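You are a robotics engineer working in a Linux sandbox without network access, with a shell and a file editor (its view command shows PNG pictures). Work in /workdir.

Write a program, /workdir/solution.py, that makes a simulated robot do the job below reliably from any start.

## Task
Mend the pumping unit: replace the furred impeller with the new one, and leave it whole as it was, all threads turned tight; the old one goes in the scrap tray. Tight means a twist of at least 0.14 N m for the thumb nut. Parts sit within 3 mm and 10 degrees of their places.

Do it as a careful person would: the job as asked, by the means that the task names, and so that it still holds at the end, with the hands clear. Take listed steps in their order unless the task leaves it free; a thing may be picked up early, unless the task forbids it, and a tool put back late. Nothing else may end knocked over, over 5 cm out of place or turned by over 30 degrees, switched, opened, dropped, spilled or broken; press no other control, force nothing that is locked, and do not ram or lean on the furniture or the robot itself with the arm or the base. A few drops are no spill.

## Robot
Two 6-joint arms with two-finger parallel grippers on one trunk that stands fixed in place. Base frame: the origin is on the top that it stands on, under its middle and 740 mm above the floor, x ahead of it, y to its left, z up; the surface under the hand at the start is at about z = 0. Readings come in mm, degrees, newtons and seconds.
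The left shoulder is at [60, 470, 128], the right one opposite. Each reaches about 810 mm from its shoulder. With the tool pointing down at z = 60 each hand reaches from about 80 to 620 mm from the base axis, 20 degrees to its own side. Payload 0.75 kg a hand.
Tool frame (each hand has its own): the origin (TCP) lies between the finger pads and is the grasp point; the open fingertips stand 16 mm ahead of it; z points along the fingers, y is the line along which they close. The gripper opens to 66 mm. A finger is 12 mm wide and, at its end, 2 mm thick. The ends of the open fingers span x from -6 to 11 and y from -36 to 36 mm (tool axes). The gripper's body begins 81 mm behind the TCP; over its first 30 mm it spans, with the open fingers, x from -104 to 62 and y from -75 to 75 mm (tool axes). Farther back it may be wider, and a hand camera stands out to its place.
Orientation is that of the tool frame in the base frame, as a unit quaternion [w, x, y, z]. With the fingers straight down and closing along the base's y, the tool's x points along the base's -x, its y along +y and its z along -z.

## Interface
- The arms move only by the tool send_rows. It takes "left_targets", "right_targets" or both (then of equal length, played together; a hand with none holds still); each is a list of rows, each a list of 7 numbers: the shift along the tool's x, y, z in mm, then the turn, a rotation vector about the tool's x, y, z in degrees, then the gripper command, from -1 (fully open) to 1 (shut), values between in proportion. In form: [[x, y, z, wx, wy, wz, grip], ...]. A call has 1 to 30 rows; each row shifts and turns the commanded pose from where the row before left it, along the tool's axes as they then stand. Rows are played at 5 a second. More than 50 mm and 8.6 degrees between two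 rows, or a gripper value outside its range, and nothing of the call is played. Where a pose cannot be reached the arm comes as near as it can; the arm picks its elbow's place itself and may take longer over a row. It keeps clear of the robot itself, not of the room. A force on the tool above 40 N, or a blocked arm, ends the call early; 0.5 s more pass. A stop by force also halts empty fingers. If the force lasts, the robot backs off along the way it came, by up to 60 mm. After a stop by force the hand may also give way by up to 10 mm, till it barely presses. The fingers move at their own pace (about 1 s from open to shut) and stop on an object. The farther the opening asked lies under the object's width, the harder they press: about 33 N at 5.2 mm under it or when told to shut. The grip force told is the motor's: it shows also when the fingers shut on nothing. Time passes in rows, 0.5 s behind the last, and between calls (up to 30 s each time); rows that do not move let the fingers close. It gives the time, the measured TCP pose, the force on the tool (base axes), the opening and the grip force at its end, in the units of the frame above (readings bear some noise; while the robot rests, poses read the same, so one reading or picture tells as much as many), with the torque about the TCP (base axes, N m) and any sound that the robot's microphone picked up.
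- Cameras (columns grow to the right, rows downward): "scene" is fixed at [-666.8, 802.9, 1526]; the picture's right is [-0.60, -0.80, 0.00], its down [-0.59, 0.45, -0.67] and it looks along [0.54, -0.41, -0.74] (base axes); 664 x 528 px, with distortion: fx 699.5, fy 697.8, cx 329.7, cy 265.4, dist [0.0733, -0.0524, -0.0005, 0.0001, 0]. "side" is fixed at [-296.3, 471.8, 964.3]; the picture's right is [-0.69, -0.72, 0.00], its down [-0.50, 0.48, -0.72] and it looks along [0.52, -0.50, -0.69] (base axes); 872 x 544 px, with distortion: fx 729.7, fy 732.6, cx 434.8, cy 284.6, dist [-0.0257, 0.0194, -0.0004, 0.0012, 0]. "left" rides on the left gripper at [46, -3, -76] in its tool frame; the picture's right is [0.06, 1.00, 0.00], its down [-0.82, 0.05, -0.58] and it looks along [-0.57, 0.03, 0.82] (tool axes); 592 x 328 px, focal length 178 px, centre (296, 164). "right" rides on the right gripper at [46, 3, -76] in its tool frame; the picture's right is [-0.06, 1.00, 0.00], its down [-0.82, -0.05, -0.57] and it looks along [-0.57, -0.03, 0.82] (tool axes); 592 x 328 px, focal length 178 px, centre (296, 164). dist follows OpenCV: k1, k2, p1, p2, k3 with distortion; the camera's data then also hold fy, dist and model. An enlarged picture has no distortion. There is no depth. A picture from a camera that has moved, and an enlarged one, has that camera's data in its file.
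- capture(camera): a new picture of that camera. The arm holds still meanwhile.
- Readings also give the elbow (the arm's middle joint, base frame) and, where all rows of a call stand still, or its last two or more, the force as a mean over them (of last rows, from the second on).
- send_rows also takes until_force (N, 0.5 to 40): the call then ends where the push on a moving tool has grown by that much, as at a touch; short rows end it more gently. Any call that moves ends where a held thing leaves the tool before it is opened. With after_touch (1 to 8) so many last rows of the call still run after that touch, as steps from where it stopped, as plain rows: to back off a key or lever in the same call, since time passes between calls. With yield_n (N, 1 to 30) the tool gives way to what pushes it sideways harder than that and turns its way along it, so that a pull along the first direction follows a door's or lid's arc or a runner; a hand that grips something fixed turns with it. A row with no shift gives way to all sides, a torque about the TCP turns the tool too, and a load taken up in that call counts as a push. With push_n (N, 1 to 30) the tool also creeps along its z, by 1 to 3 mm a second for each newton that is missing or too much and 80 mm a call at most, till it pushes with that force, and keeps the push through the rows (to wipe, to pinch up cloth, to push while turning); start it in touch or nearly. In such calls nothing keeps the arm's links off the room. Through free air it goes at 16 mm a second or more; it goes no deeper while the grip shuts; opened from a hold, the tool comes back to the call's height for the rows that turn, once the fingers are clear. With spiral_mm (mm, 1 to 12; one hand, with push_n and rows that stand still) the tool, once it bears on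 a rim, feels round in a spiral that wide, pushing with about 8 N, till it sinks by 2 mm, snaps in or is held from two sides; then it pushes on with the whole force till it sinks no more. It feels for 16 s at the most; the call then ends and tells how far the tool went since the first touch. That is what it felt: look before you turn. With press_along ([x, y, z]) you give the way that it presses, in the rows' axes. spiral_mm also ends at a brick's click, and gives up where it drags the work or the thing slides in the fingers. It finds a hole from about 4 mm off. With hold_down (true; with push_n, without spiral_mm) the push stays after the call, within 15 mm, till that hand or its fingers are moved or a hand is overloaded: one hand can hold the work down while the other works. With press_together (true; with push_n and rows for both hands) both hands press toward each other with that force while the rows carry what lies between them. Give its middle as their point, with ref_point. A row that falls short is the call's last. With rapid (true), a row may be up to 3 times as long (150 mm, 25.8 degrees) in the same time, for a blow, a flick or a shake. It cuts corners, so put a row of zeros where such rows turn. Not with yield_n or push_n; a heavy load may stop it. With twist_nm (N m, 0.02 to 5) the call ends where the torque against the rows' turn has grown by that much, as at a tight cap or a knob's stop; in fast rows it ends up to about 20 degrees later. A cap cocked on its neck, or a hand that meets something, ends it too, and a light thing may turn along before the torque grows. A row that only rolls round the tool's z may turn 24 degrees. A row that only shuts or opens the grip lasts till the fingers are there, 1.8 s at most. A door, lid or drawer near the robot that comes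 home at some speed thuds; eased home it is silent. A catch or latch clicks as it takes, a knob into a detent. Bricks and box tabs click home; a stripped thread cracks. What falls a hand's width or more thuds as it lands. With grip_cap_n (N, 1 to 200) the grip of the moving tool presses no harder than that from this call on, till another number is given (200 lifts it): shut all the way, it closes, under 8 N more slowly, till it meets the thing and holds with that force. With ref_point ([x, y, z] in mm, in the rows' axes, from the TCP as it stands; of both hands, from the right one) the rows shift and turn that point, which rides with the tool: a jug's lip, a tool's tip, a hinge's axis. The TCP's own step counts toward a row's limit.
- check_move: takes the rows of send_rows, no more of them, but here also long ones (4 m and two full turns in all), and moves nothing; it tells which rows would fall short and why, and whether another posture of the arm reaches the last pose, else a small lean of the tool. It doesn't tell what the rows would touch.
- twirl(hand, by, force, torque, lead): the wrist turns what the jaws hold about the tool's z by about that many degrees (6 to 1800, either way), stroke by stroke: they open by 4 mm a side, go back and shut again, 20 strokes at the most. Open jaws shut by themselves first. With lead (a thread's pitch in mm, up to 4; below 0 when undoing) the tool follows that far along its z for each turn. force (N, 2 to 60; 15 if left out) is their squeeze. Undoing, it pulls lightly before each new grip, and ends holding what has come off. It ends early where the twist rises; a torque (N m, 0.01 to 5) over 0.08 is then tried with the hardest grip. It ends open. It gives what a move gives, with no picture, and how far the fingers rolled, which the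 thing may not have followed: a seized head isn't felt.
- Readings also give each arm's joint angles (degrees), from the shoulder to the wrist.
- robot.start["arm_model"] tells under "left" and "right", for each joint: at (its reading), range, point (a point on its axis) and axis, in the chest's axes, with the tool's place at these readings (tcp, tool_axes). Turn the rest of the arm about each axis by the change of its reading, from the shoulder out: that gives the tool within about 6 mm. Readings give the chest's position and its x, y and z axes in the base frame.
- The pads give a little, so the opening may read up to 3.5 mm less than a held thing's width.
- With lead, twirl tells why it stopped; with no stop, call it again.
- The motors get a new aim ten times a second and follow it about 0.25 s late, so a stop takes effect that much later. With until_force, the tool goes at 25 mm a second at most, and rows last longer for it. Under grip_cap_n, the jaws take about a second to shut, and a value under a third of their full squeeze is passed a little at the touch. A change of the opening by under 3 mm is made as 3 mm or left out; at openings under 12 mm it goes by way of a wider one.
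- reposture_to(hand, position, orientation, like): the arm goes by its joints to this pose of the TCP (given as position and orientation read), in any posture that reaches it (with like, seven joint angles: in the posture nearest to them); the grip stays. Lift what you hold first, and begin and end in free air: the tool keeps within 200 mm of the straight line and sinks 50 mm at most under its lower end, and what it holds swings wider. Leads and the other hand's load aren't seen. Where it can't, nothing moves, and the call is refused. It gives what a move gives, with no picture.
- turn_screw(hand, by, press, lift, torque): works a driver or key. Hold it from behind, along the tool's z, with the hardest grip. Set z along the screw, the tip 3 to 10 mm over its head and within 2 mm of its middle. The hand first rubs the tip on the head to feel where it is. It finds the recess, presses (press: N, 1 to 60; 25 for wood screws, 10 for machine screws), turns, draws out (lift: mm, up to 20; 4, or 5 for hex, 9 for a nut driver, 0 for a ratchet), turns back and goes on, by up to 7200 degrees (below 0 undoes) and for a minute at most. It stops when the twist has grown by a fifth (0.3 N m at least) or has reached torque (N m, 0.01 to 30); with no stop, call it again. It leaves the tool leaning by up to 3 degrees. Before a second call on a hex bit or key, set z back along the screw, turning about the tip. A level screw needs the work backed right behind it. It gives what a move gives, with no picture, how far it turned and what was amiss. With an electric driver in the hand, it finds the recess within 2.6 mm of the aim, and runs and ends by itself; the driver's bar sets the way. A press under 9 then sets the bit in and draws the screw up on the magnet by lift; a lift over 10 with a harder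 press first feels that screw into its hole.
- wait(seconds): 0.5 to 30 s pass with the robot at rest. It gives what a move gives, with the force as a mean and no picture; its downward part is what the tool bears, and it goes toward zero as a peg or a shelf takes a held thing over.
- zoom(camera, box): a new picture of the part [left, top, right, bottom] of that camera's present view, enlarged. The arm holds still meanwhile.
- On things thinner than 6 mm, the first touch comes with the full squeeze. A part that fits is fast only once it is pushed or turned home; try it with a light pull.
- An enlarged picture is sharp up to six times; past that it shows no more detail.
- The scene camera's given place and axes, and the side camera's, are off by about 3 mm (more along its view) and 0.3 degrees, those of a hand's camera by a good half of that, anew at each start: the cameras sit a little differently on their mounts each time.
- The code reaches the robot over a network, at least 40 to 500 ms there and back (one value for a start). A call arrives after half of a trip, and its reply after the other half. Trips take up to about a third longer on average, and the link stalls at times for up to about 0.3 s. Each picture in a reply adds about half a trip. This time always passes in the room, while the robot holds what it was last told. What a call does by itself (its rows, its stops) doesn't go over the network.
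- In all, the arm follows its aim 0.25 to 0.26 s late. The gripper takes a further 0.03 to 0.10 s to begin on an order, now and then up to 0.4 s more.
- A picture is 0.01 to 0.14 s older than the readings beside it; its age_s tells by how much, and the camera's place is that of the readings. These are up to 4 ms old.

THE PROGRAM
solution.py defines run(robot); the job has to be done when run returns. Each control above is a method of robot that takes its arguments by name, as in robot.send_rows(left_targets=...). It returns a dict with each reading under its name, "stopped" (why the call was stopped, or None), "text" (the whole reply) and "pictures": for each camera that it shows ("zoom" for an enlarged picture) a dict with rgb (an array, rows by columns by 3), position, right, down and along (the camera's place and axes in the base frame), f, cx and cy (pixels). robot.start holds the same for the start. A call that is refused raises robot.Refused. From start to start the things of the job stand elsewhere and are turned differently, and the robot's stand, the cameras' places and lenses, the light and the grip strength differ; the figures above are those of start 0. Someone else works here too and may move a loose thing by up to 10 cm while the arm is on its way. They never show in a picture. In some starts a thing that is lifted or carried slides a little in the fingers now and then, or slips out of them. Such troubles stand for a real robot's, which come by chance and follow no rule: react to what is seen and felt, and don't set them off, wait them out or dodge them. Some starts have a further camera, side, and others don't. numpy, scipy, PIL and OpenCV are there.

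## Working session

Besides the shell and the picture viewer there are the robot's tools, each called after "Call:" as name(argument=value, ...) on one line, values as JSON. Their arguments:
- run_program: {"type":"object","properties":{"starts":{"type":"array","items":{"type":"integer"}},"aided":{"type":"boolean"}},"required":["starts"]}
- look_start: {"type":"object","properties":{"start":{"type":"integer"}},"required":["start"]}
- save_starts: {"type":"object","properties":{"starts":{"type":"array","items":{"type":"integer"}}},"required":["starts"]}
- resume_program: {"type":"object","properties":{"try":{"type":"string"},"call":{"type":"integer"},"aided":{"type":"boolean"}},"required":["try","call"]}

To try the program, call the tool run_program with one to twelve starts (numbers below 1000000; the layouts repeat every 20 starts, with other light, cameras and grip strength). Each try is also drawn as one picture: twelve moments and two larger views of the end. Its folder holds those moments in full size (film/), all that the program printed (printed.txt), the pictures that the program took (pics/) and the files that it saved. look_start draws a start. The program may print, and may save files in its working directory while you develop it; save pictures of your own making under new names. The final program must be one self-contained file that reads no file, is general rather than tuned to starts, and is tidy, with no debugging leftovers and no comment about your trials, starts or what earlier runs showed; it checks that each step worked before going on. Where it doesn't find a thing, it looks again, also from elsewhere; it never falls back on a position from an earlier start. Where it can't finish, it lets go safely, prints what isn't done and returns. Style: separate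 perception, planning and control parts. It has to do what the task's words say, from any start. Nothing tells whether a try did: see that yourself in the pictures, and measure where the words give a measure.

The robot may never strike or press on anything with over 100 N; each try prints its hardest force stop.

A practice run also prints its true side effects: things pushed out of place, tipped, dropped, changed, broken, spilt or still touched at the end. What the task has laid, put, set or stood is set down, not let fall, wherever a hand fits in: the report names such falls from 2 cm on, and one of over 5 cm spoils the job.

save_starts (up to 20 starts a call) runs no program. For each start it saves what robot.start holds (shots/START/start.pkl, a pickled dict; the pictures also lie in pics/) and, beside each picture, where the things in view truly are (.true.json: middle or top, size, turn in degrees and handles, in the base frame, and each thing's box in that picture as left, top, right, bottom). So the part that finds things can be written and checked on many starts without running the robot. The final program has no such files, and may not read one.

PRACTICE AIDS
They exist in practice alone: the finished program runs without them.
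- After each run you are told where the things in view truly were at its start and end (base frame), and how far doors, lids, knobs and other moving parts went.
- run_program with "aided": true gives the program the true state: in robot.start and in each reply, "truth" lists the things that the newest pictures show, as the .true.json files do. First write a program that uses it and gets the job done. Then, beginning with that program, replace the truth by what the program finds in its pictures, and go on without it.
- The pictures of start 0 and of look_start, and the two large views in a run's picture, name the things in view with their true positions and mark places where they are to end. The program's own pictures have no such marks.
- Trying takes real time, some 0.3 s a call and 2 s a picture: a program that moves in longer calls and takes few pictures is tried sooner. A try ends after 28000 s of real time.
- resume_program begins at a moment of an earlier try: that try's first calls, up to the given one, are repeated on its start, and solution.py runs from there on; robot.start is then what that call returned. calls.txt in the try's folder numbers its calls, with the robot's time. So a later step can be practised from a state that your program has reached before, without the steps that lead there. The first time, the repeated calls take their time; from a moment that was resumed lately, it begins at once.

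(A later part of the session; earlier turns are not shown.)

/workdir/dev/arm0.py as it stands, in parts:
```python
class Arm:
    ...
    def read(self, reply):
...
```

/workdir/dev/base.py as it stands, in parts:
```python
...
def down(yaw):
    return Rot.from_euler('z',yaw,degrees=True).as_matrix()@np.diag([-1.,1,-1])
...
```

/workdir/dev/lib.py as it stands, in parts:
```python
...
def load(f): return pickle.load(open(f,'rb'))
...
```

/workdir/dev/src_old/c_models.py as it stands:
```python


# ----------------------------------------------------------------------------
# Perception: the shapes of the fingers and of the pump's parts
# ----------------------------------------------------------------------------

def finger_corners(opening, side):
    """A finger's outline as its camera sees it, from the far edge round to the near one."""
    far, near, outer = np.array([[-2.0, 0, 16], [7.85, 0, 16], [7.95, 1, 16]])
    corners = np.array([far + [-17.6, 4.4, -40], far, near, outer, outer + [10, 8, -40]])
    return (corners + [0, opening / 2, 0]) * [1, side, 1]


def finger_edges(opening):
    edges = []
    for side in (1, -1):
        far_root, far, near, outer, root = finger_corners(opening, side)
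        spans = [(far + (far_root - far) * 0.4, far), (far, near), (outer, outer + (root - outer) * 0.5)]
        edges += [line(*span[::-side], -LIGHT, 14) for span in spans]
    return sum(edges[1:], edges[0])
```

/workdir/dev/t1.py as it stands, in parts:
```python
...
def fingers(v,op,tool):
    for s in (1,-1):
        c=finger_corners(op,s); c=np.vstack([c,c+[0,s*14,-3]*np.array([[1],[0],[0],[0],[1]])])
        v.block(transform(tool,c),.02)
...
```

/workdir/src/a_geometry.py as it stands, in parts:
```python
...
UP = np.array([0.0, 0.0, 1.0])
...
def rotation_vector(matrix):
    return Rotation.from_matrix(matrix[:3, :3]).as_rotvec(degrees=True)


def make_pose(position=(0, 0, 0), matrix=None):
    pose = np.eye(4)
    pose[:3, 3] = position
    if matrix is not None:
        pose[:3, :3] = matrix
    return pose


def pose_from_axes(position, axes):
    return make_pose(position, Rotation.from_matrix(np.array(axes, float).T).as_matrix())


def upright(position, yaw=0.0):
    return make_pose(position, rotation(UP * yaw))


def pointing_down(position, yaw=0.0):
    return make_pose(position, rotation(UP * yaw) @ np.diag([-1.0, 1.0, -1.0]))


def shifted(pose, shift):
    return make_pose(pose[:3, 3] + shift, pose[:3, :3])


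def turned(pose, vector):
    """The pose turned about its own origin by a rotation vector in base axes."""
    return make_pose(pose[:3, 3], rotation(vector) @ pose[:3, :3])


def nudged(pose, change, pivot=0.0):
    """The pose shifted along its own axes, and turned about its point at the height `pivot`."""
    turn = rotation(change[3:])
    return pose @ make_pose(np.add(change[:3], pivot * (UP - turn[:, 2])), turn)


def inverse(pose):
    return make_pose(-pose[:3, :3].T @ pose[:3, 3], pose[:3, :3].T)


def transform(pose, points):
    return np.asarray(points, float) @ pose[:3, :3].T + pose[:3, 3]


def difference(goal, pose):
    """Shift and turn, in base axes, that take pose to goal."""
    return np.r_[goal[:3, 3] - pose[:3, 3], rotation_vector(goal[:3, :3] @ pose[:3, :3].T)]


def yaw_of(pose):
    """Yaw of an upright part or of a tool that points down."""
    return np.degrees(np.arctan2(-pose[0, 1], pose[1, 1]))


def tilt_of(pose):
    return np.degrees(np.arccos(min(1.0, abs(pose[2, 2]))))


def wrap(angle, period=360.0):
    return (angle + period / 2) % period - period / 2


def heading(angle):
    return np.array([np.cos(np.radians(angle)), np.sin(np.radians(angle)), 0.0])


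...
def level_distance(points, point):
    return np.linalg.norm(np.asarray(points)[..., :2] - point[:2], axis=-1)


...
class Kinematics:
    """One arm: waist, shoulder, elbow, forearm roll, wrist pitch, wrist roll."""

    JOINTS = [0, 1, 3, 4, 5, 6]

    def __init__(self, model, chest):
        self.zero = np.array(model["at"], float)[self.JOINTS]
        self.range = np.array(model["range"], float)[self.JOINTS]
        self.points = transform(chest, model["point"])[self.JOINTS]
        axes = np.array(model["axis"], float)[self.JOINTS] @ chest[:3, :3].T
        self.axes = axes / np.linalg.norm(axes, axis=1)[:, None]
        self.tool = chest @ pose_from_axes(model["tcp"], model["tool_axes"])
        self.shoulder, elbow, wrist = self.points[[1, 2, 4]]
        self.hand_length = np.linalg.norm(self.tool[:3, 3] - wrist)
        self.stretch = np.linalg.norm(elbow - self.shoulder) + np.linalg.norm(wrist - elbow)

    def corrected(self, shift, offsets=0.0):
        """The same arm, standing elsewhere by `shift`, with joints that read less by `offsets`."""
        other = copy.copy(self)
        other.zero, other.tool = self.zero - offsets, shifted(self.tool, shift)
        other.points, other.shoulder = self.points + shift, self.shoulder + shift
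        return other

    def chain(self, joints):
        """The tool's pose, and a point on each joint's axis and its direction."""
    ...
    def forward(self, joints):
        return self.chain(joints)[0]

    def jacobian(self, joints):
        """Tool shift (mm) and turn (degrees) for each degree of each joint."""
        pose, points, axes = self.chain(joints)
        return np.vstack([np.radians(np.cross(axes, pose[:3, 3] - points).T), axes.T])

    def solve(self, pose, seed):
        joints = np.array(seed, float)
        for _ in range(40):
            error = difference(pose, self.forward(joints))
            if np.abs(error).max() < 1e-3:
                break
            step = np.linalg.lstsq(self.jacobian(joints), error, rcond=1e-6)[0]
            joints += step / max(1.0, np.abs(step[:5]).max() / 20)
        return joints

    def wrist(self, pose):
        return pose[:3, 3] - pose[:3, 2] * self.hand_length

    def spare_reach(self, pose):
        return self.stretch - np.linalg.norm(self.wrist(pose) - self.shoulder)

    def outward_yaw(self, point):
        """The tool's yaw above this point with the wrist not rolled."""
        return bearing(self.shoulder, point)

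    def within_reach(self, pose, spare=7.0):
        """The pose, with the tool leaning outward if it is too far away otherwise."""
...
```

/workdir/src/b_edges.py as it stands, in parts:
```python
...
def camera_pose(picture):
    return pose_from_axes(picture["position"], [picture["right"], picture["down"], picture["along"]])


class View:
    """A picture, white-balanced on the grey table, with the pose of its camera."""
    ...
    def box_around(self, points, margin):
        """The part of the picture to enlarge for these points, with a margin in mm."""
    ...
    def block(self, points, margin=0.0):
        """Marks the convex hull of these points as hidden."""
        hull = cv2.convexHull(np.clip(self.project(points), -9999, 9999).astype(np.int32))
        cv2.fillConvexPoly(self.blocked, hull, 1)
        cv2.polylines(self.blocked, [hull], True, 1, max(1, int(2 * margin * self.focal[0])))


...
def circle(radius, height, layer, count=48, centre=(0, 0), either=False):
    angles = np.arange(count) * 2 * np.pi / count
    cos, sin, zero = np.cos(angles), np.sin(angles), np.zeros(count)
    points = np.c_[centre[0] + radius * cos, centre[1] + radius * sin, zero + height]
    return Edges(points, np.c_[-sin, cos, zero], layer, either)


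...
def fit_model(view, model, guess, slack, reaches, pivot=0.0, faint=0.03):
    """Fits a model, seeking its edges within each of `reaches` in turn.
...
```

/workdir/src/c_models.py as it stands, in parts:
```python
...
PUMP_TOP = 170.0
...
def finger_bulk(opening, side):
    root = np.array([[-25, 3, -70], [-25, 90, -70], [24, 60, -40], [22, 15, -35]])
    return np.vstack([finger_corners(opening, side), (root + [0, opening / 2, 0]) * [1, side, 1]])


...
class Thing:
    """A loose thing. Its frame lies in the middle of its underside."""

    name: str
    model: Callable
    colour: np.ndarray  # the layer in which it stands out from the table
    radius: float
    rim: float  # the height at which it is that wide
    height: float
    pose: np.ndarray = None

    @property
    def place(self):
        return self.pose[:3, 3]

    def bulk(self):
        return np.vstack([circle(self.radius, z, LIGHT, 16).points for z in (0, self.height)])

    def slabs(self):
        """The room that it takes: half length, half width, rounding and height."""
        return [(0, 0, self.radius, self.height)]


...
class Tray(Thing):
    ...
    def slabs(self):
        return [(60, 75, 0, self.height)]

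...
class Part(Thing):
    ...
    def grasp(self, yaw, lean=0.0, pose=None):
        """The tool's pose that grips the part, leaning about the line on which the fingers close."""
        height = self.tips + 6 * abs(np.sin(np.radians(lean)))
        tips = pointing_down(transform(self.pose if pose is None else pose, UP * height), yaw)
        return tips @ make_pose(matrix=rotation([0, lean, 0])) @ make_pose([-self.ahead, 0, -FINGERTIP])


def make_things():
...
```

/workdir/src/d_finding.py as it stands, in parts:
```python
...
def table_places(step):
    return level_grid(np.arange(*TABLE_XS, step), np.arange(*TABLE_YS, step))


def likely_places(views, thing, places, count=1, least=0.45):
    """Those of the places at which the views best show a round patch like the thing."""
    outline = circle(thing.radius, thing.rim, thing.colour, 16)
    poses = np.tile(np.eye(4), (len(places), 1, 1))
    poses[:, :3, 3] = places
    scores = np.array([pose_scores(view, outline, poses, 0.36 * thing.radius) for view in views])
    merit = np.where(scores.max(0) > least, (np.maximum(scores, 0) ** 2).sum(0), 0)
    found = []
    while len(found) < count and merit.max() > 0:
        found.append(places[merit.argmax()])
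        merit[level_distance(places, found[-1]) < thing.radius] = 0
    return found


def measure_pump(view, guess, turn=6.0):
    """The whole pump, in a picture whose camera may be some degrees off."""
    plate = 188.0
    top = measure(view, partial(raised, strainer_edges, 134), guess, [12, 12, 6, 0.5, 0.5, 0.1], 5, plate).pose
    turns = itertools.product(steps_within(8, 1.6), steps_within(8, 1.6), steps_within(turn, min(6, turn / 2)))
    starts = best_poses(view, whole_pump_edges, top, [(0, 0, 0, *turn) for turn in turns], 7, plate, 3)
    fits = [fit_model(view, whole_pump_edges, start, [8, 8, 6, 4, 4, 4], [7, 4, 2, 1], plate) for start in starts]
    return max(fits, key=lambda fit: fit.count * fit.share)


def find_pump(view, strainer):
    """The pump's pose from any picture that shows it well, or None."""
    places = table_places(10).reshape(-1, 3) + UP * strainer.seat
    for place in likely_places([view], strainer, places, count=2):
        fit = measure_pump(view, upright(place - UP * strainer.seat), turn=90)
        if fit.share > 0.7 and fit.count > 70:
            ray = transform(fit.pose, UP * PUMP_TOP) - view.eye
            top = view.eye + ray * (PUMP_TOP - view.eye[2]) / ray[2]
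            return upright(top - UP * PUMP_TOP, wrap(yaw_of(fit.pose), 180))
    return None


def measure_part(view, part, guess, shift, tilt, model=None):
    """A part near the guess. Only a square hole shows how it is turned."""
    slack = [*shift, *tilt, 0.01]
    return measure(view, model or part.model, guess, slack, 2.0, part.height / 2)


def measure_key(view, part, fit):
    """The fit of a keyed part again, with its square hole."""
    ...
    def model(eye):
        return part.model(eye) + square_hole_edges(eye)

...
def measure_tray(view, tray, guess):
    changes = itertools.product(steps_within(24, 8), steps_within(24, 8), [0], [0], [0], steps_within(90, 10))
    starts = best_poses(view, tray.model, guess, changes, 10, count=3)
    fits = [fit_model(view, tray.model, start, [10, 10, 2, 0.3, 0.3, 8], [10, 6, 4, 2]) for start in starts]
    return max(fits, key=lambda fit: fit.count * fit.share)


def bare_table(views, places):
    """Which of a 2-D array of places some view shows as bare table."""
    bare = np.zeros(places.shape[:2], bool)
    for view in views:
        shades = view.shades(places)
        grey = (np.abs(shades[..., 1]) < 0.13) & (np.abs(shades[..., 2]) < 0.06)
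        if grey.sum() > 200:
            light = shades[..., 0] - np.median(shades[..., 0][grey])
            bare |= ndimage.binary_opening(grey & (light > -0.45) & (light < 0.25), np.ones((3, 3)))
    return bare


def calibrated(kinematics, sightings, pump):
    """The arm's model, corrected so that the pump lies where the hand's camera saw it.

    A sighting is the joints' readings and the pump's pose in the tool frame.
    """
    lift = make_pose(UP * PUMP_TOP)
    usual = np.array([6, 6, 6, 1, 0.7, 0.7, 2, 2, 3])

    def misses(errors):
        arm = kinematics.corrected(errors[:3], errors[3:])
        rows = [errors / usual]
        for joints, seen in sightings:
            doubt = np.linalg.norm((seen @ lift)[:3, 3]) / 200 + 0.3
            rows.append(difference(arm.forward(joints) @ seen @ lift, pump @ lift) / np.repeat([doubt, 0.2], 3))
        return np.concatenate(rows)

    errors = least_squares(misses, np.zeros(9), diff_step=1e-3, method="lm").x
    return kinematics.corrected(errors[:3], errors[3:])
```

View /workdir/pics/m.png

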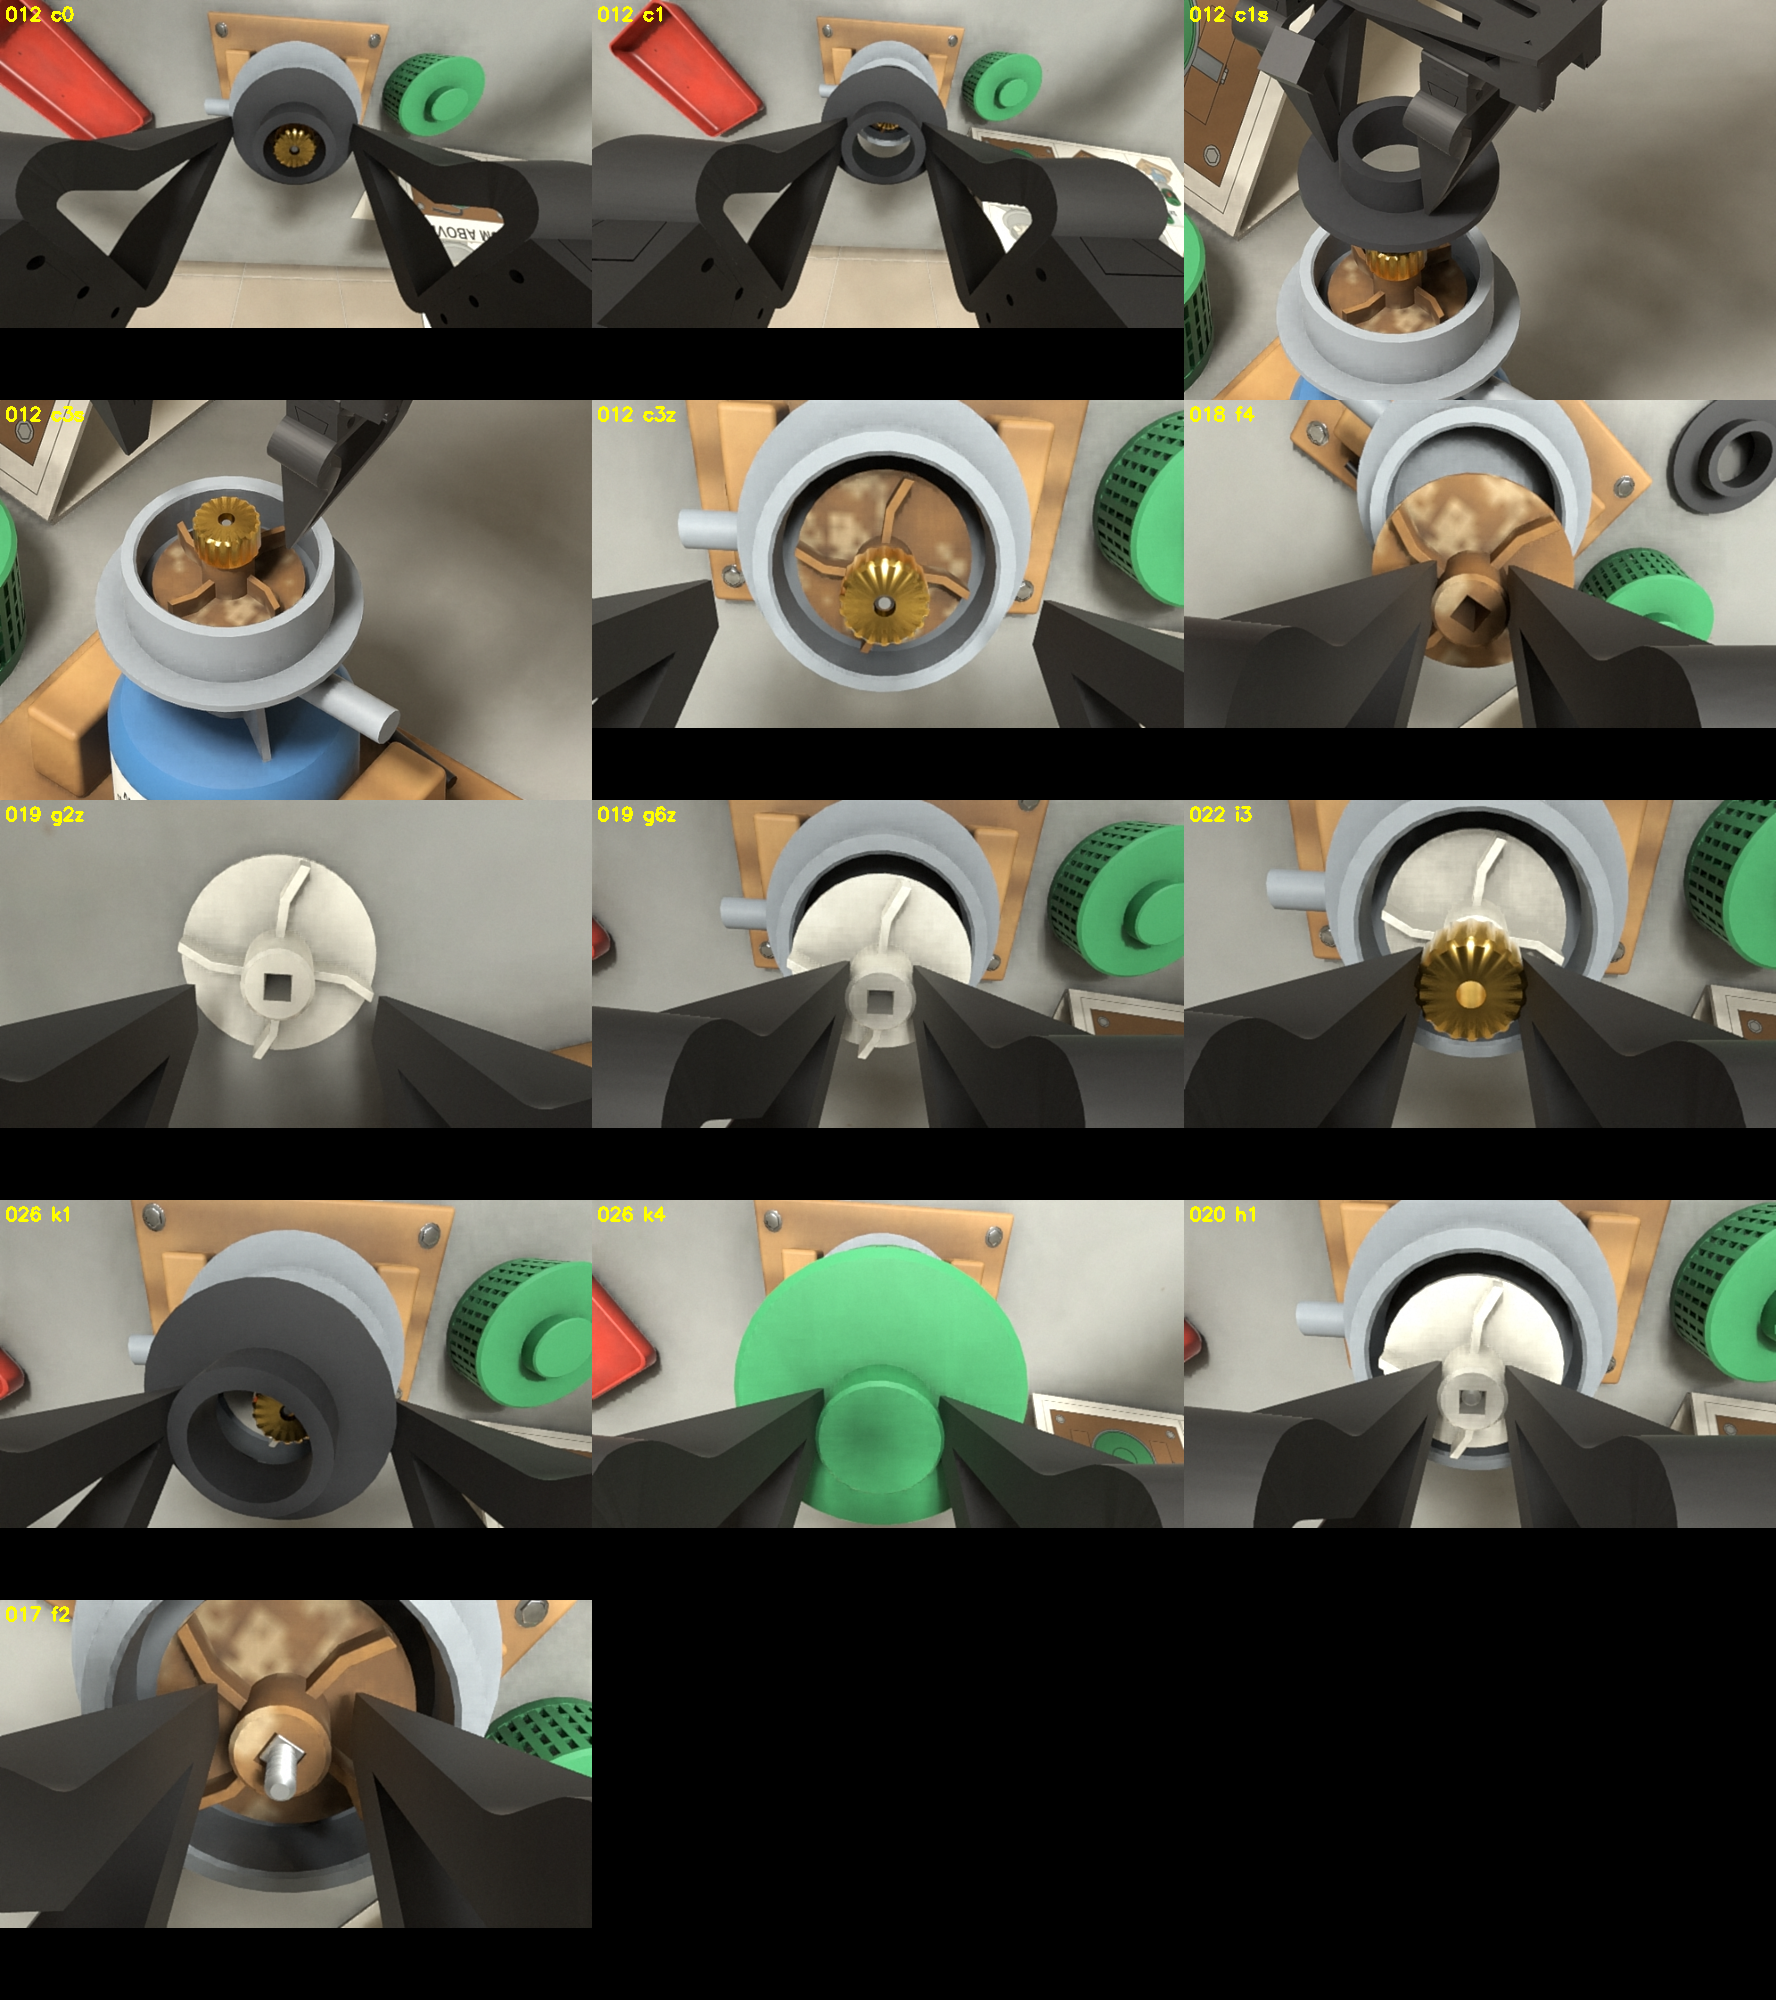

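```bash
cd /workdir; python3 - <<'E'
import re
p='src/d_finding.py'; s=open(p).read()
a=s.index('def find_pump'); b=s.index('def measure_part')
s=s[:a]+'''def find_pump(view):
    """The whole pump's pose in any picture that shows it well, or None."""
    strainer = make_things()[0]
    for place in likely_places([view], strainer, table_places(10) + UP * strainer.seat, count=2):
        fit = measure_pump(view, upright(place - UP * strainer.seat), turn=90)
        if fit.share > 0.7 and fit.count > 70:
            return fit.pose
    return None


def stood_up(pump, eye):
    """The pump upright on the table, with its top on the same line of sight."""
    ray = transform(pump, UP * PUMP_TOP) - eye
    top = eye + ray * (PUMP_TOP - eye[2]) / ray[2]
    return upright(top - UP * PUMP_TOP, yaw_of(pump))


'''+s[b:]
s=s.replace('''    outline = circle(thing.radius, thing.rim, thing.colour, 16)
''','''    places = places.reshape(-1, 3)
    outline = circle(thing.radius, thing.rim, thing.colour, 16)
''')
s=s.replace('''def bare_table(views''','''def measure_on_table(view, thing, guess):
    """A thing that should stand on the table within a centimetre or so of the guess."""
    if isinstance(thing, Tray):
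        return measure_tray(view, thing, guess)
    fit = measure_part(view, thing, guess, [5, 5, 1.5], [0.5, 0.5])
    return measure_key(view, thing, fit) if thing.keyed and fit.good else fit


def bare_table(views''')
a=s.index('def calibrated')
s=s[:a]+'''def calibrated(kinematics, sightings, pump):
    """The arm's model, corrected so that the pump lies where the hand's camera saw it.

    A sighting is the joints' readings and the pump's pose in the tool frame.
    """
    lift = make_pose(UP * PUMP_TOP)
    usual = np.array([15, 15, 5, 2, 0.7, 0.7, 2, 2, 3])

    def misses(errors):
        arm = kinematics.corrected(errors[:3], errors[3:])
        rows = [errors / usual]
        for joints, seen in sightings:
            doubt = np.linalg.norm((seen @ lift)[:3, 3]) / 200 + 0.3
            rows.append(difference(arm.forward(joints) @ seen @ lift, pump @ lift) / np.repeat([doubt, 0.2], 3))
        return np.concatenate(rows)

    errors = least_squares(misses, np.zeros(9), x_scale=usual).x
    return kinematics.corrected(errors[:3], errors[3:])
'''
open(p,'w').write(s)
E
cat > src/e_planning.py <<'E'


# ----------------------------------------------------------------------------
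# Planning: room on the table, and ways to hold the hand
# ----------------------------------------------------------------------------

PUMP_SLABS = [(65, 95, 0, 20), (42, 72, 0, 56), (0, 0, 51, 134), (0, 62, 9, 150), (0, 0, 46, 203)]
MAST_SLABS = [(0, 0, 62, 70), (0, 0, 35, 600)]
UNKNOWN_HEIGHT = 270.0
LOOKOUT_HEIGHT = 305.0


def slab_distance(points, pose, slab):
    half_x, half_y, rounding, height = slab
    local = transform(inverse(pose), points)
    level = np.linalg.norm(np.maximum(np.abs(local[..., :2]) - [half_x, half_y], 0), axis=-1) - rounding
    return np.hypot(np.maximum(level, 0), np.maximum(local[..., 2] - height, 0))


def slab_corners(pose, slab):
    half_x, half_y, rounding, height = slab
    rings = [circle(rounding, z, LIGHT, 12, (x, y)).points
             for x in (-half_x, half_x) for y in (-half_y, half_y) for z in (0, height)]
    return transform(pose, np.vstack(rings))


def arm_spheres(kinematics, joints, opening):
    """Middles and radii of balls that fill the hand and the forearm."""
    balls = [(50, 0, -78, 14), (-55, 0, -112, 25), (-80, 0, -105, 27), (0, 0, -140, 35), (0, 0, -190, 40)]
    for side in (1, -1):
        balls += [(3, side * (opening / 2 + out), z, radius) for out, z, radius in ((4, 10, 8), (10, -20, 18), (12, -55, 22))]
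        balls += [(0, side * y, -92, 22) for y in (18, 55)]
    balls = np.array(balls, float)
    tool, points, _ = kinematics.chain(joints)
    forearm = points[4] + np.outer([0.2, 0.4, 0.6], points[2] - points[4])
    return np.vstack([transform(tool, balls[:, :3]), forearm]), np.r_[balls[:, 3], 45, 45, 45]


def lookout(kinematics, target, stand_off=0.0, height=LOOKOUT_HEIGHT, farthest=500.0):
    """A pose of the hand short of the target, as seen from the shoulder."""
    yaw = kinematics.outward_yaw(target)
    distance = np.clip(level_distance(target, kinematics.shoulder) - stand_off, 200, farthest)
    return pointing_down(kinematics.shoulder * [1, 1, 0] + heading(yaw) * distance + UP * height, yaw)


class Table:
    """What stands on the table: the pump, the mast, the loose things, and whatever else isn't bare."""

    STEP = 5.0

    def __init__(self, pump, things):
        self.pump, self.things = pump, things
        self.places = table_places(self.STEP)
        self.bare = np.zeros(self.places.shape[:2], bool)
        self.room = np.zeros(self.places.shape[:2])

    def fixtures(self):
        return [(self.pump, slab) for slab in PUMP_SLABS] + [(np.eye(4), slab) for slab in MAST_SLABS]

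    def solids(self, but=None):
        loose = [thing for thing in self.things if thing is not but and thing.lies_about]
        return self.fixtures() + [(thing.pose, slab) for thing in loose for slab in thing.slabs()]

    def masked(self, view):
        """The view, with what the pump and the mast hide marked as hidden."""
        view = copy.copy(view)
        view.blocked = view.blocked.copy()
        for pose, (half_x, half_y, rounding, height) in self.fixtures():
            view.block(slab_corners(pose, (half_x, half_y, rounding, min(height, view.eye[2] - 60))))
        return view

    def learn(self, views):
        self.bare |= bare_table([self.masked(view) for view in views], self.places)
        known = self.clearance(self.places) < 30
        self.room = ndimage.distance_transform_edt(np.pad(self.bare | known, 1))[1:-1, 1:-1] * self.STEP

    def clearance(self, points, but=None):
        return np.min([slab_distance(points, *solid) for solid in self.solids(but)], axis=0)

    def unknown_clearance(self, points):
        cells = np.moveaxis(points[..., :2] - self.places[0, 0, :2], -1, 0) / self.STEP
        level = ndimage.map_coordinates(self.room, cells, order=1, mode="nearest")
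        return np.hypot(level, np.maximum(points[..., 2] - UNKNOWN_HEIGHT, 0))

    def best_hand(self, kinematics, tools, opening, part):
        """Of these poses of the tool, the one with most room round the arm; None if none has any."""
        best, best_merit = None, -np.inf
        for tool in tools:
            joints = kinematics.reaching(tool)
            if joints is None or kinematics.spare_reach(shifted(tool, UP * 50)) < 10:
                continue
            middles, radii = arm_spheres(kinematics, joints, opening)
            room = np.min(self.clearance(middles, part) - radii)
            doubtful = np.min(self.unknown_clearance(middles) - radii)
            merit = min(room, 25) + 0.3 * min(doubtful, 25) - 0.04 * abs(joints[5]) - 0.4 * tilt_of(tool)
            if room > 6 and merit > best_merit:
                best, best_merit = tool, merit
        return best

    def best_grasp(self, kinematics, part, leans=(0,), pose=None):
        """A grasp of the part; on an impeller the fingers go between the vanes if they can."""
        pose = part.pose if pose is None else pose
        for yaws in ([range(45, 360, 90)] if part.keyed else []) + [range(0, 360, 15)]:
            tools = [part.grasp(yaw_of(pose) + yaw, lean, pose) for yaw in yaws for lean in leans]
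            tool = self.best_hand(kinematics, tools, part.gape, part)
            if tool is not None:
                return tool
        return None

    def best_release(self, kinematics, part, hold, place):
        """The pose in which to leave the held part at this place."""
        tools = [upright(place, yaw) @ inverse(hold) for yaw in range(0, 360, 15)]
        tool = self.best_hand(kinematics, tools, part.gape, part)
        return None if tool is None else tool @ hold

    def free_spots(self, part, arms):
        """Bare places where each of these arms can grip the part, the handiest first."""
        places = self.places[::3, ::3].reshape(-1, 3)
        room = np.minimum(self.clearance(places, part), self.unknown_clearance(places)) - part.radius
        reach = np.array([level_distance(places, arm.shoulder) for arm in arms])
        cost = (level_distance(places, self.pump[:3, 3]) + 0.8 * reach.max(0) + 3 * np.maximum(0, 260 - reach.min(0))
                + 8 * np.maximum(0, max(30, 75 - part.radius) - room))
        cost[(room < 15) | (reach.max(0) > 580)] = np.inf
        while np.isfinite(cost.min()):
            place = places[cost.argmin()]
            cost[level_distance(places, place) < 25] = np.inf
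            if all(self.best_grasp(arm, part, pose=upright(place)) is not None for arm in arms):
                yield place
E
python3 - <<'E'
p='/workdir/src/a_geometry.py'; s=open(p).read()
s=s.replace('''    def wrist(self, pose):''','''    def reaching(self, pose):
        """The joints, elbow up, for a tool that points about down; None if there are none."""
        if self.spare_reach(pose) < 3:
            return None
        waist = self.outward_yaw(pose[:3, 3])
        joints = self.solve(pose, [waist, 10, 90, 0, 80, wrap(waist - yaw_of(pose))])
        inside = np.all((joints > self.range[:, 0] + 8) & (joints < self.range[:, 1] - 8))
        return joints if inside and np.abs(difference(pose, self.forward(joints))).max() < 0.1 else None

    def wrist(self, pose):''')
open(p,'w').write(s)
p='/workdir/src/c_models.py'; s=open(p).read()
s=s.replace('''    def bulk(self):''','''    @property
    def lies_about(self):
        return self.pose is not None and self.place[2] < 30

    def bulk(self):''')
open(p,'w').write(s)
E
cat > /tmp/a.py <<'E'
exec(open('/workdir/dev/lib.py').read())
st=load('/workdir/shots/9/start.pkl')
for h in('left','right'):
    k=Kinematics(st['arm_model'][h],pose_from_axes(st['chest position'],st['chest axes']))
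    print(k.range.T,k.shoulder,k.hand_length,k.stretch)
    for d in(150,200,250,400,500,560,590):
        for z in (30,305):
            t=time.time(); q=k.reaching(pointing_down(k.shoulder*[1,1,0]+heading(-50)*d+UP*z,-20)); print(d,z,q,round(time.time()-t,4))
E
python3 /tmp/a.py
```

```text
[[-175. -104.    2. -175. -105. -175.]
 [ 175.   70.  178.  175.  126.  175.]] [ 59.9 469.9 127.9] 199.80282780781653 605.9297483828352
150 30 [ 49.98 -26.21 156.41   0.02  49.85  29.93] 0.014
150 305 [ 49.98 -36.87 107.17   0.02 109.74  29.95] 0.0087
200 30 [ 49.99 -15.07 147.74   0.02  47.37  29.93] 0.0083
200 305 [ 49.99 -27.94 101.7    0.02 106.28  29.95] 0.0083
250 30 [ 49.99  -5.81 138.31   0.02  47.55  29.93] 0.0081
250 305 [ 49.99 -18.88  94.66   0.02 104.26  29.95] 0.0075
400 30 [ 49.99  18.03 105.34   0.02  56.67  29.94] 0.0065
400 305 [ 49.99  10.85  61.02   0.02 108.18  29.96] 0.0063
500 30 [49.99 34.99 76.48  0.02 68.57 29.94] 0.0068
500 305 None 0.0001
560 30 [49.99 48.63 51.32  0.02 80.1  29.95] 0.0072
560 305 None 0.0001
590 30 [49.99 60.25 28.87  0.02 90.93 29.95] 0.0081
590 305 None 0.0001
[[-175. -104.    2. -175. -105. -175.]
 [ 175.   70.  178.  175.  126.  175.]] [  59.9 -470.1  127.9] 199.71424586143078 605.9072446442883
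150 30 [-49.96 -26.2  156.41  -0.04  49.83 -29.98] 0.0045
150 305 [-49.96 -36.88 107.18  -0.03 109.74 -30.01] 0.0038
200 30 [-49.97 -15.06 147.75  -0.04  47.35 -29.98] 0.0038
200 305 [-49.97 -27.95 101.71  -0.03 106.28 -30.02] 0.0032
250 30 [-49.97  -5.8  138.31  -0.04  47.53 -29.99] 0.0037
250 305 [-49.97 -18.89  94.67  -0.03 104.26 -30.02] 0.0031
400 30 [-49.98  18.04 105.34  -0.03  56.66 -30.01] 0.0031
400 305 [-49.98  10.83  61.04  -0.03 108.17 -30.04] 0.0031
500 30 [-49.99  34.99  76.48  -0.03  68.56 -30.02] 0.0032
500 305 None 0.0001
560 30 [-49.99  48.62  51.32  -0.03  80.09 -30.03] 0.0037
560 305 None 0.0001
590 30 [-49.99  60.23  28.89  -0.03  90.91 -30.03] 0.0042
590 305 None 0.0001
```

```bash
cd /workdir; python3 - <<'E'
p='/workdir/src/a_geometry.py'; s=open(p).read()
old=s[s.index('    """One arm: waist'):s.index('        self.shoulder, elbow, wrist')]
new='''    """One arm: waist, shoulder, elbow, forearm roll, wrist pitch, wrist roll.

    In both arms the waist counts anticlockwise and the wrist roll clockwise, seen from above.
    """

    JOINTS = [0, 1, 3, 4, 5, 6]

    def __init__(self, model, chest):
        self.tool = chest @ pose_from_axes(model["tcp"], model["tool_axes"])
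        self.points = transform(chest, model["point"])[self.JOINTS]
        axes = np.array(model["axis"], float)[self.JOINTS] @ chest[:3, :3].T
        signs = np.sign([axes[0] @ UP, 1, 1, 1, 1, axes[5] @ self.tool[:3, 2]])
        self.axes = axes * (signs / np.linalg.norm(axes, axis=1))[:, None]
        self.zero = np.array(model["at"], float)[self.JOINTS] * signs
        self.range = np.sort(np.array(model["range"], float)[self.JOINTS] * signs[:, None])
'''
s=s.replace(old,new)
s=s.replace('''            joints += step / max(1.0, np.abs(step[:5]).max() / 20)
        return joints
''','''            joints += step / max(1.0, np.abs(step[:5]).max() / 20)
        return np.r_[joints[:5], wrap(joints[5])]
''')
s=s.replace('''def turned(pose, vector):''','''def at_height(pose, height):
    return shifted(pose, UP * (height - pose[2, 3]))


def turned(pose, vector):''')
open(p,'w').write(s)
E
cat > src/f_control.py <<'E'


# ----------------------------------------------------------------------------
# Control: one arm with its gripper and camera
# ----------------------------------------------------------------------------

TRAVEL_CLEARANCE = 215.0


class Trouble(Exception):
    """A step didn't work."""


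class Slipped(Trouble):
    """The part has left the fingers."""


class Arm:
    """Poses are true ones, as far as `model` is calibrated.

    The joints are soft and have friction, so the arm keeps track of their `aim` and lets it lead.
    """

    USUAL_LEAD = np.array([0.1, 0.75, 0.36, 0.1, 0.12, 0.1])  # degrees by which a moving joint trails
    GIVE = np.array([0, 0.58, 0.32, 0, 0.54, 0])  # degrees for each N m within the friction
    LOADED_GIVE = np.array([1.3, 0.25, 0.22, 0.7, 1.2, 5.0])  # and beyond it
    TORQUE_BIAS = np.array([0, -0.35, -0.15, 0, 0, 0])

    def __init__(self, robot, side):
        start = robot.start
        self.robot, self.side = robot, side
        chest = pose_from_axes(start["chest position"], start["chest axes"])
        self.nominal = self.model = Kinematics(start["arm_model"][side], chest)
        self.aim, self.grip = self.nominal.zero, -1.0
        self.leads = np.array([-self.USUAL_LEAD, self.USUAL_LEAD])
        self.held = self.hold = None  # a part, and its pose in the tool frame
        self.read(start)
        self.aim = self.joints
        self.estimate_aim()
        picture = start["pictures"][side]
        self.camera = View(picture, inverse(self.nominal.forward(self.joints)) @ camera_pose(picture))
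        self.mount = measure_mount(self.camera, self.opening)

    # Senses

    def read(self, reply):
        def reading(name):
            return np.array(reply[f"{self.side}_{name}"], float)

        turn = Rotation.from_quat(np.roll(reading("orientation"), -1)).as_matrix()
        self.joints = self.nominal.solve(make_pose(reading("position"), turn), self.aim)
        self.force = reading("mean force" if f"{self.side}_mean force" in reply else "contact_force")
        self.torque, self.opening = reading("ft_torque"), float(reading("opening"))

    @property
    def pose(self):
        return self.model.forward(self.joints)

    @property
    def twist(self):
        """The torque with which the wrist tightens."""
        return -self.torque @ self.nominal.forward(self.joints)[:3, 2]

    def joint_torques(self):
        slopes = self.nominal.jacobian(self.joints)
        moment = self.torque - np.cross(self.nominal.forward(self.joints)[:3, 2] * self.nominal.hand_length / 1000, self.force)
        return -np.degrees(slopes[:3].T @ self.force) / 1000 - slopes[3:].T @ moment - self.TORQUE_BIAS

    def look(self, around=None, margin=10.0):
        """A view from the hand's camera, enlarged about these points if there are any."""
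        self.camera.pose = self.pose @ self.mount
        if around is None:
            picture = self.robot.capture(camera=self.side)["pictures"][self.side]
        else:
            picture = self.robot.zoom(camera=self.side, box=self.camera.box_around(around, margin))["pictures"]["zoom"]
        view = View(picture, self.camera.pose)
        for side in (1, -1):
            view.block(transform(self.pose, finger_bulk(self.opening, side)), 0.01)
        return view

    # Rows

    def send(self, rows, **options):
        """Plays rows of shifts and turns; tells whether a stop cut them short."""
        for some in np.array_split(np.array(rows, float), (len(rows) + 29) // 30):
            aim = self.nominal.forward(self.aim)
            for row in some:
                aim = nudged(aim, row)
            self.aim = self.nominal.solve(aim, self.aim)
            targets = [[*row, self.grip] for row in some.tolist()]
            reply = self.robot.send_rows(**{f"{self.side}_targets": targets}, **options)
            self.read(reply)
            if reply["stopped"]:
                self.aim = self.joints
            if self.held and self.opening < self.held.width / 2:
                part, self.held = self.held, None
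                raise Slipped(f"the {part.name} slipped out of the fingers")
            if reply["stopped"]:
                return True
        return False

    def play(self, aims, pause=4):
        rows, last = [], self.aim
        for aim in aims:
            whole = difference(self.nominal.forward(aim), self.nominal.forward(last))
            count = int(max(np.linalg.norm(whole[:3]) / 42, np.linalg.norm(whole[3:]) / 8)) + 1
            poses = [self.nominal.forward(joints) for joints in np.linspace(last, aim, count + 1)]
            steps = [inverse(start) @ end for start, end in zip(poses, poses[1:])]
            rows += [[*step[:3, 3], *rotation_vector(step)] for step in steps]
            last = aim
        return self.send(rows + [np.zeros(6)] * pause)

    def estimate_aim(self):
        """In free air the motors' torques tell how far the aim leads."""
        tracked = np.clip(self.aim - self.joints, -self.USUAL_LEAD, self.USUAL_LEAD)
        self.aim = self.joints + np.where(self.GIVE > 0, self.GIVE * self.joint_torques(), tracked)

    # Moves in free air

    def path_to(self, goal, step):
        """Joints along a straight line, with the wrist rolling the way that its range allows."""
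        start, goal = self.pose, self.model.within_reach(goal)
        shift, tilt = goal[:3, 3] - start[:3, 3], np.degrees(np.cross(start[:3, 2], goal[:3, 2]))
        travel = self.model.solve(goal, self.joints) - self.joints
        turn = abs(travel[5] - travel[0]) + np.linalg.norm(tilt)
        path = [self.joints]
        for share in np.linspace(0, 1, int(max(np.linalg.norm(shift) / step, turn / 7, 1)) + 2)[1:]:
            pose = self.model.within_reach(turned(shifted(start, shift * share), tilt * share))
            path.append(np.r_[self.model.solve(pose, path[-1])[:5], self.joints[5] + travel[5] * share])
        return np.array(path)

    def move(self, goal, step=36.0, touching=False):
        """Goes straight to the goal by `step` mm a row."""
        path = self.path_to(goal, step)
        lead, aims = self.aim - self.joints, []
        for before, joints in zip(path, path[1:]):
            lead = np.clip(lead + 4 * (joints - before), *self.leads)
            aims.append(joints + lead)
        if self.play(aims):
            raise Trouble("the arm met something on its way")
        if not touching:
            self.estimate_aim()
            for leads, sign in zip(self.leads, (-1, 1)):
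                trailed = (self.GIVE > 0) & (sign * (path[-1] - path[len(path) // 2]) > 0.4)
                lead = sign * np.clip(sign * (self.aim - self.joints), 0.2 * self.USUAL_LEAD, 2 * self.USUAL_LEAD)
                leads[trailed] = lead[trailed]

    def travel(self, goal):
        """Up, across above everything near the pump, and down."""
        hang = max(FINGERTIP, self.hold[2, 3]) if self.held else FINGERTIP
        height = TRAVEL_CLEARANCE + hang
        if level_distance(self.pose[:3, 3], goal[:3, 3]) > 20 or abs(wrap(yaw_of(goal) - yaw_of(self.pose))) > 20:
            if self.pose[2, 3] < height - 5:
                self.move(at_height(self.pose, height))
            if goal[2, 3] < height - 5:
                self.move(at_height(goal, height))
        self.move(goal)

    def centre(self, goal, tolerance=0.6):
        """Brings the tool over the goal with the waist and the wrist, which have little friction."""
        for _ in range(4):
            miss = (goal - self.pose)[:2, 3]
            if np.linalg.norm(miss) < tolerance:
                return
            step = np.zeros(6)
            step[[0, 4]] = np.linalg.solve(self.model.jacobian(self.joints)[:2, [0, 4]], miss)
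            lead = self.aim - self.joints
            lead = np.where(step != 0, np.clip(lead + 2 * step, *self.leads), lead)
            self.play([self.joints + lead + 0.8 * step])
            self.estimate_aim()

    def come_down(self, goal, tolerance=0.6):
        """Comes to the goal from above, so that the friction acts one way."""
        self.move(shifted(goal, UP * 3), step=6)
        for _ in range(3):
            self.centre(goal, tolerance)
            if self.pose[2, 3] < goal[2, 3] + 0.8:
                return
            self.move(goal, step=2)
        self.centre(goal, tolerance)

    # Moves in touch

    def set_opening(self, opening):
        self.grip = 1 - 2 * opening / FULL_OPENING
        self.send([np.zeros(6)])

    def shut(self, force=200):
        self.grip = 1.0
        self.send([np.zeros(6)], grip_cap_n=force)
        self.send([np.zeros(6)] * 3)

    def relax(self):
        """Takes the load off the joints, to the point where they are about to lift."""
        lifting = np.linalg.solve(self.model.jacobian(self.joints), [0, 0, 1, 0, 0, 0])
        self.play(np.linspace(self.aim, self.joints + 0.4 * np.clip(20 * lifting, *self.leads), 4)[1:])

    def roll(self, angle, step=24.0, advance=0.0, **options):
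        count = int(abs(angle) / step) + 1
        return self.send([np.array([0, 0, advance, 0, 0, angle]) / count] * count + [np.zeros(6)] * 2, **options)

    def strain(self, goal, limit):
        """Pulls or pushes along the goal's upright axis, harder and harder up to `limit` newtons.

        Tells whether the tool has got to the goal's height.
        """
        sign, moved = np.sign(goal[2, 3] - self.pose[2, 3]), 0.0
        for _ in range(45):
            height, slopes = self.pose[2, 3], self.model.jacobian(self.joints)
            harder = 1.5 * np.degrees(slopes[2]) / 1000 * self.LOADED_GIVE
            along = moved * np.linalg.solve(slopes, [0, 0, 1, 0, 0, 0])
            back_in_line = 0.6 * (self.model.solve(at_height(goal, height), self.joints) - self.joints)
            stopped = self.play([self.aim + sign * (harder + along) + back_in_line])
            moved = np.clip(sign * (self.pose[2, 3] - height), 0, 2)
            if sign * (self.pose[2, 3] - goal[2, 3]) > 0:
                return True
            if stopped or (-sign * self.force[2] > limit and moved < 0.3):
                break
        return False
E
python3 - <<'E'
p='/workdir/src/d_finding.py'; s=open(p).read()
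s=s.replace('''def measure_pump(view''','''def measure_mount(view, opening):
    """The camera's true pose in the tool frame, from the fingers in a view posed in that frame."""
    fit = fit_model(view, partial(finger_edges, opening), np.eye(4), [3, 3, 3, 0.01, 0.01, 0.01], [8, 5, 3, 1.5, 1])
    return inverse(fit.pose) @ view.pose if fit.good else view.pose


def measure_pump(view''',1)
open(p,'w').write(s)
E
```

```text
(no output)
```

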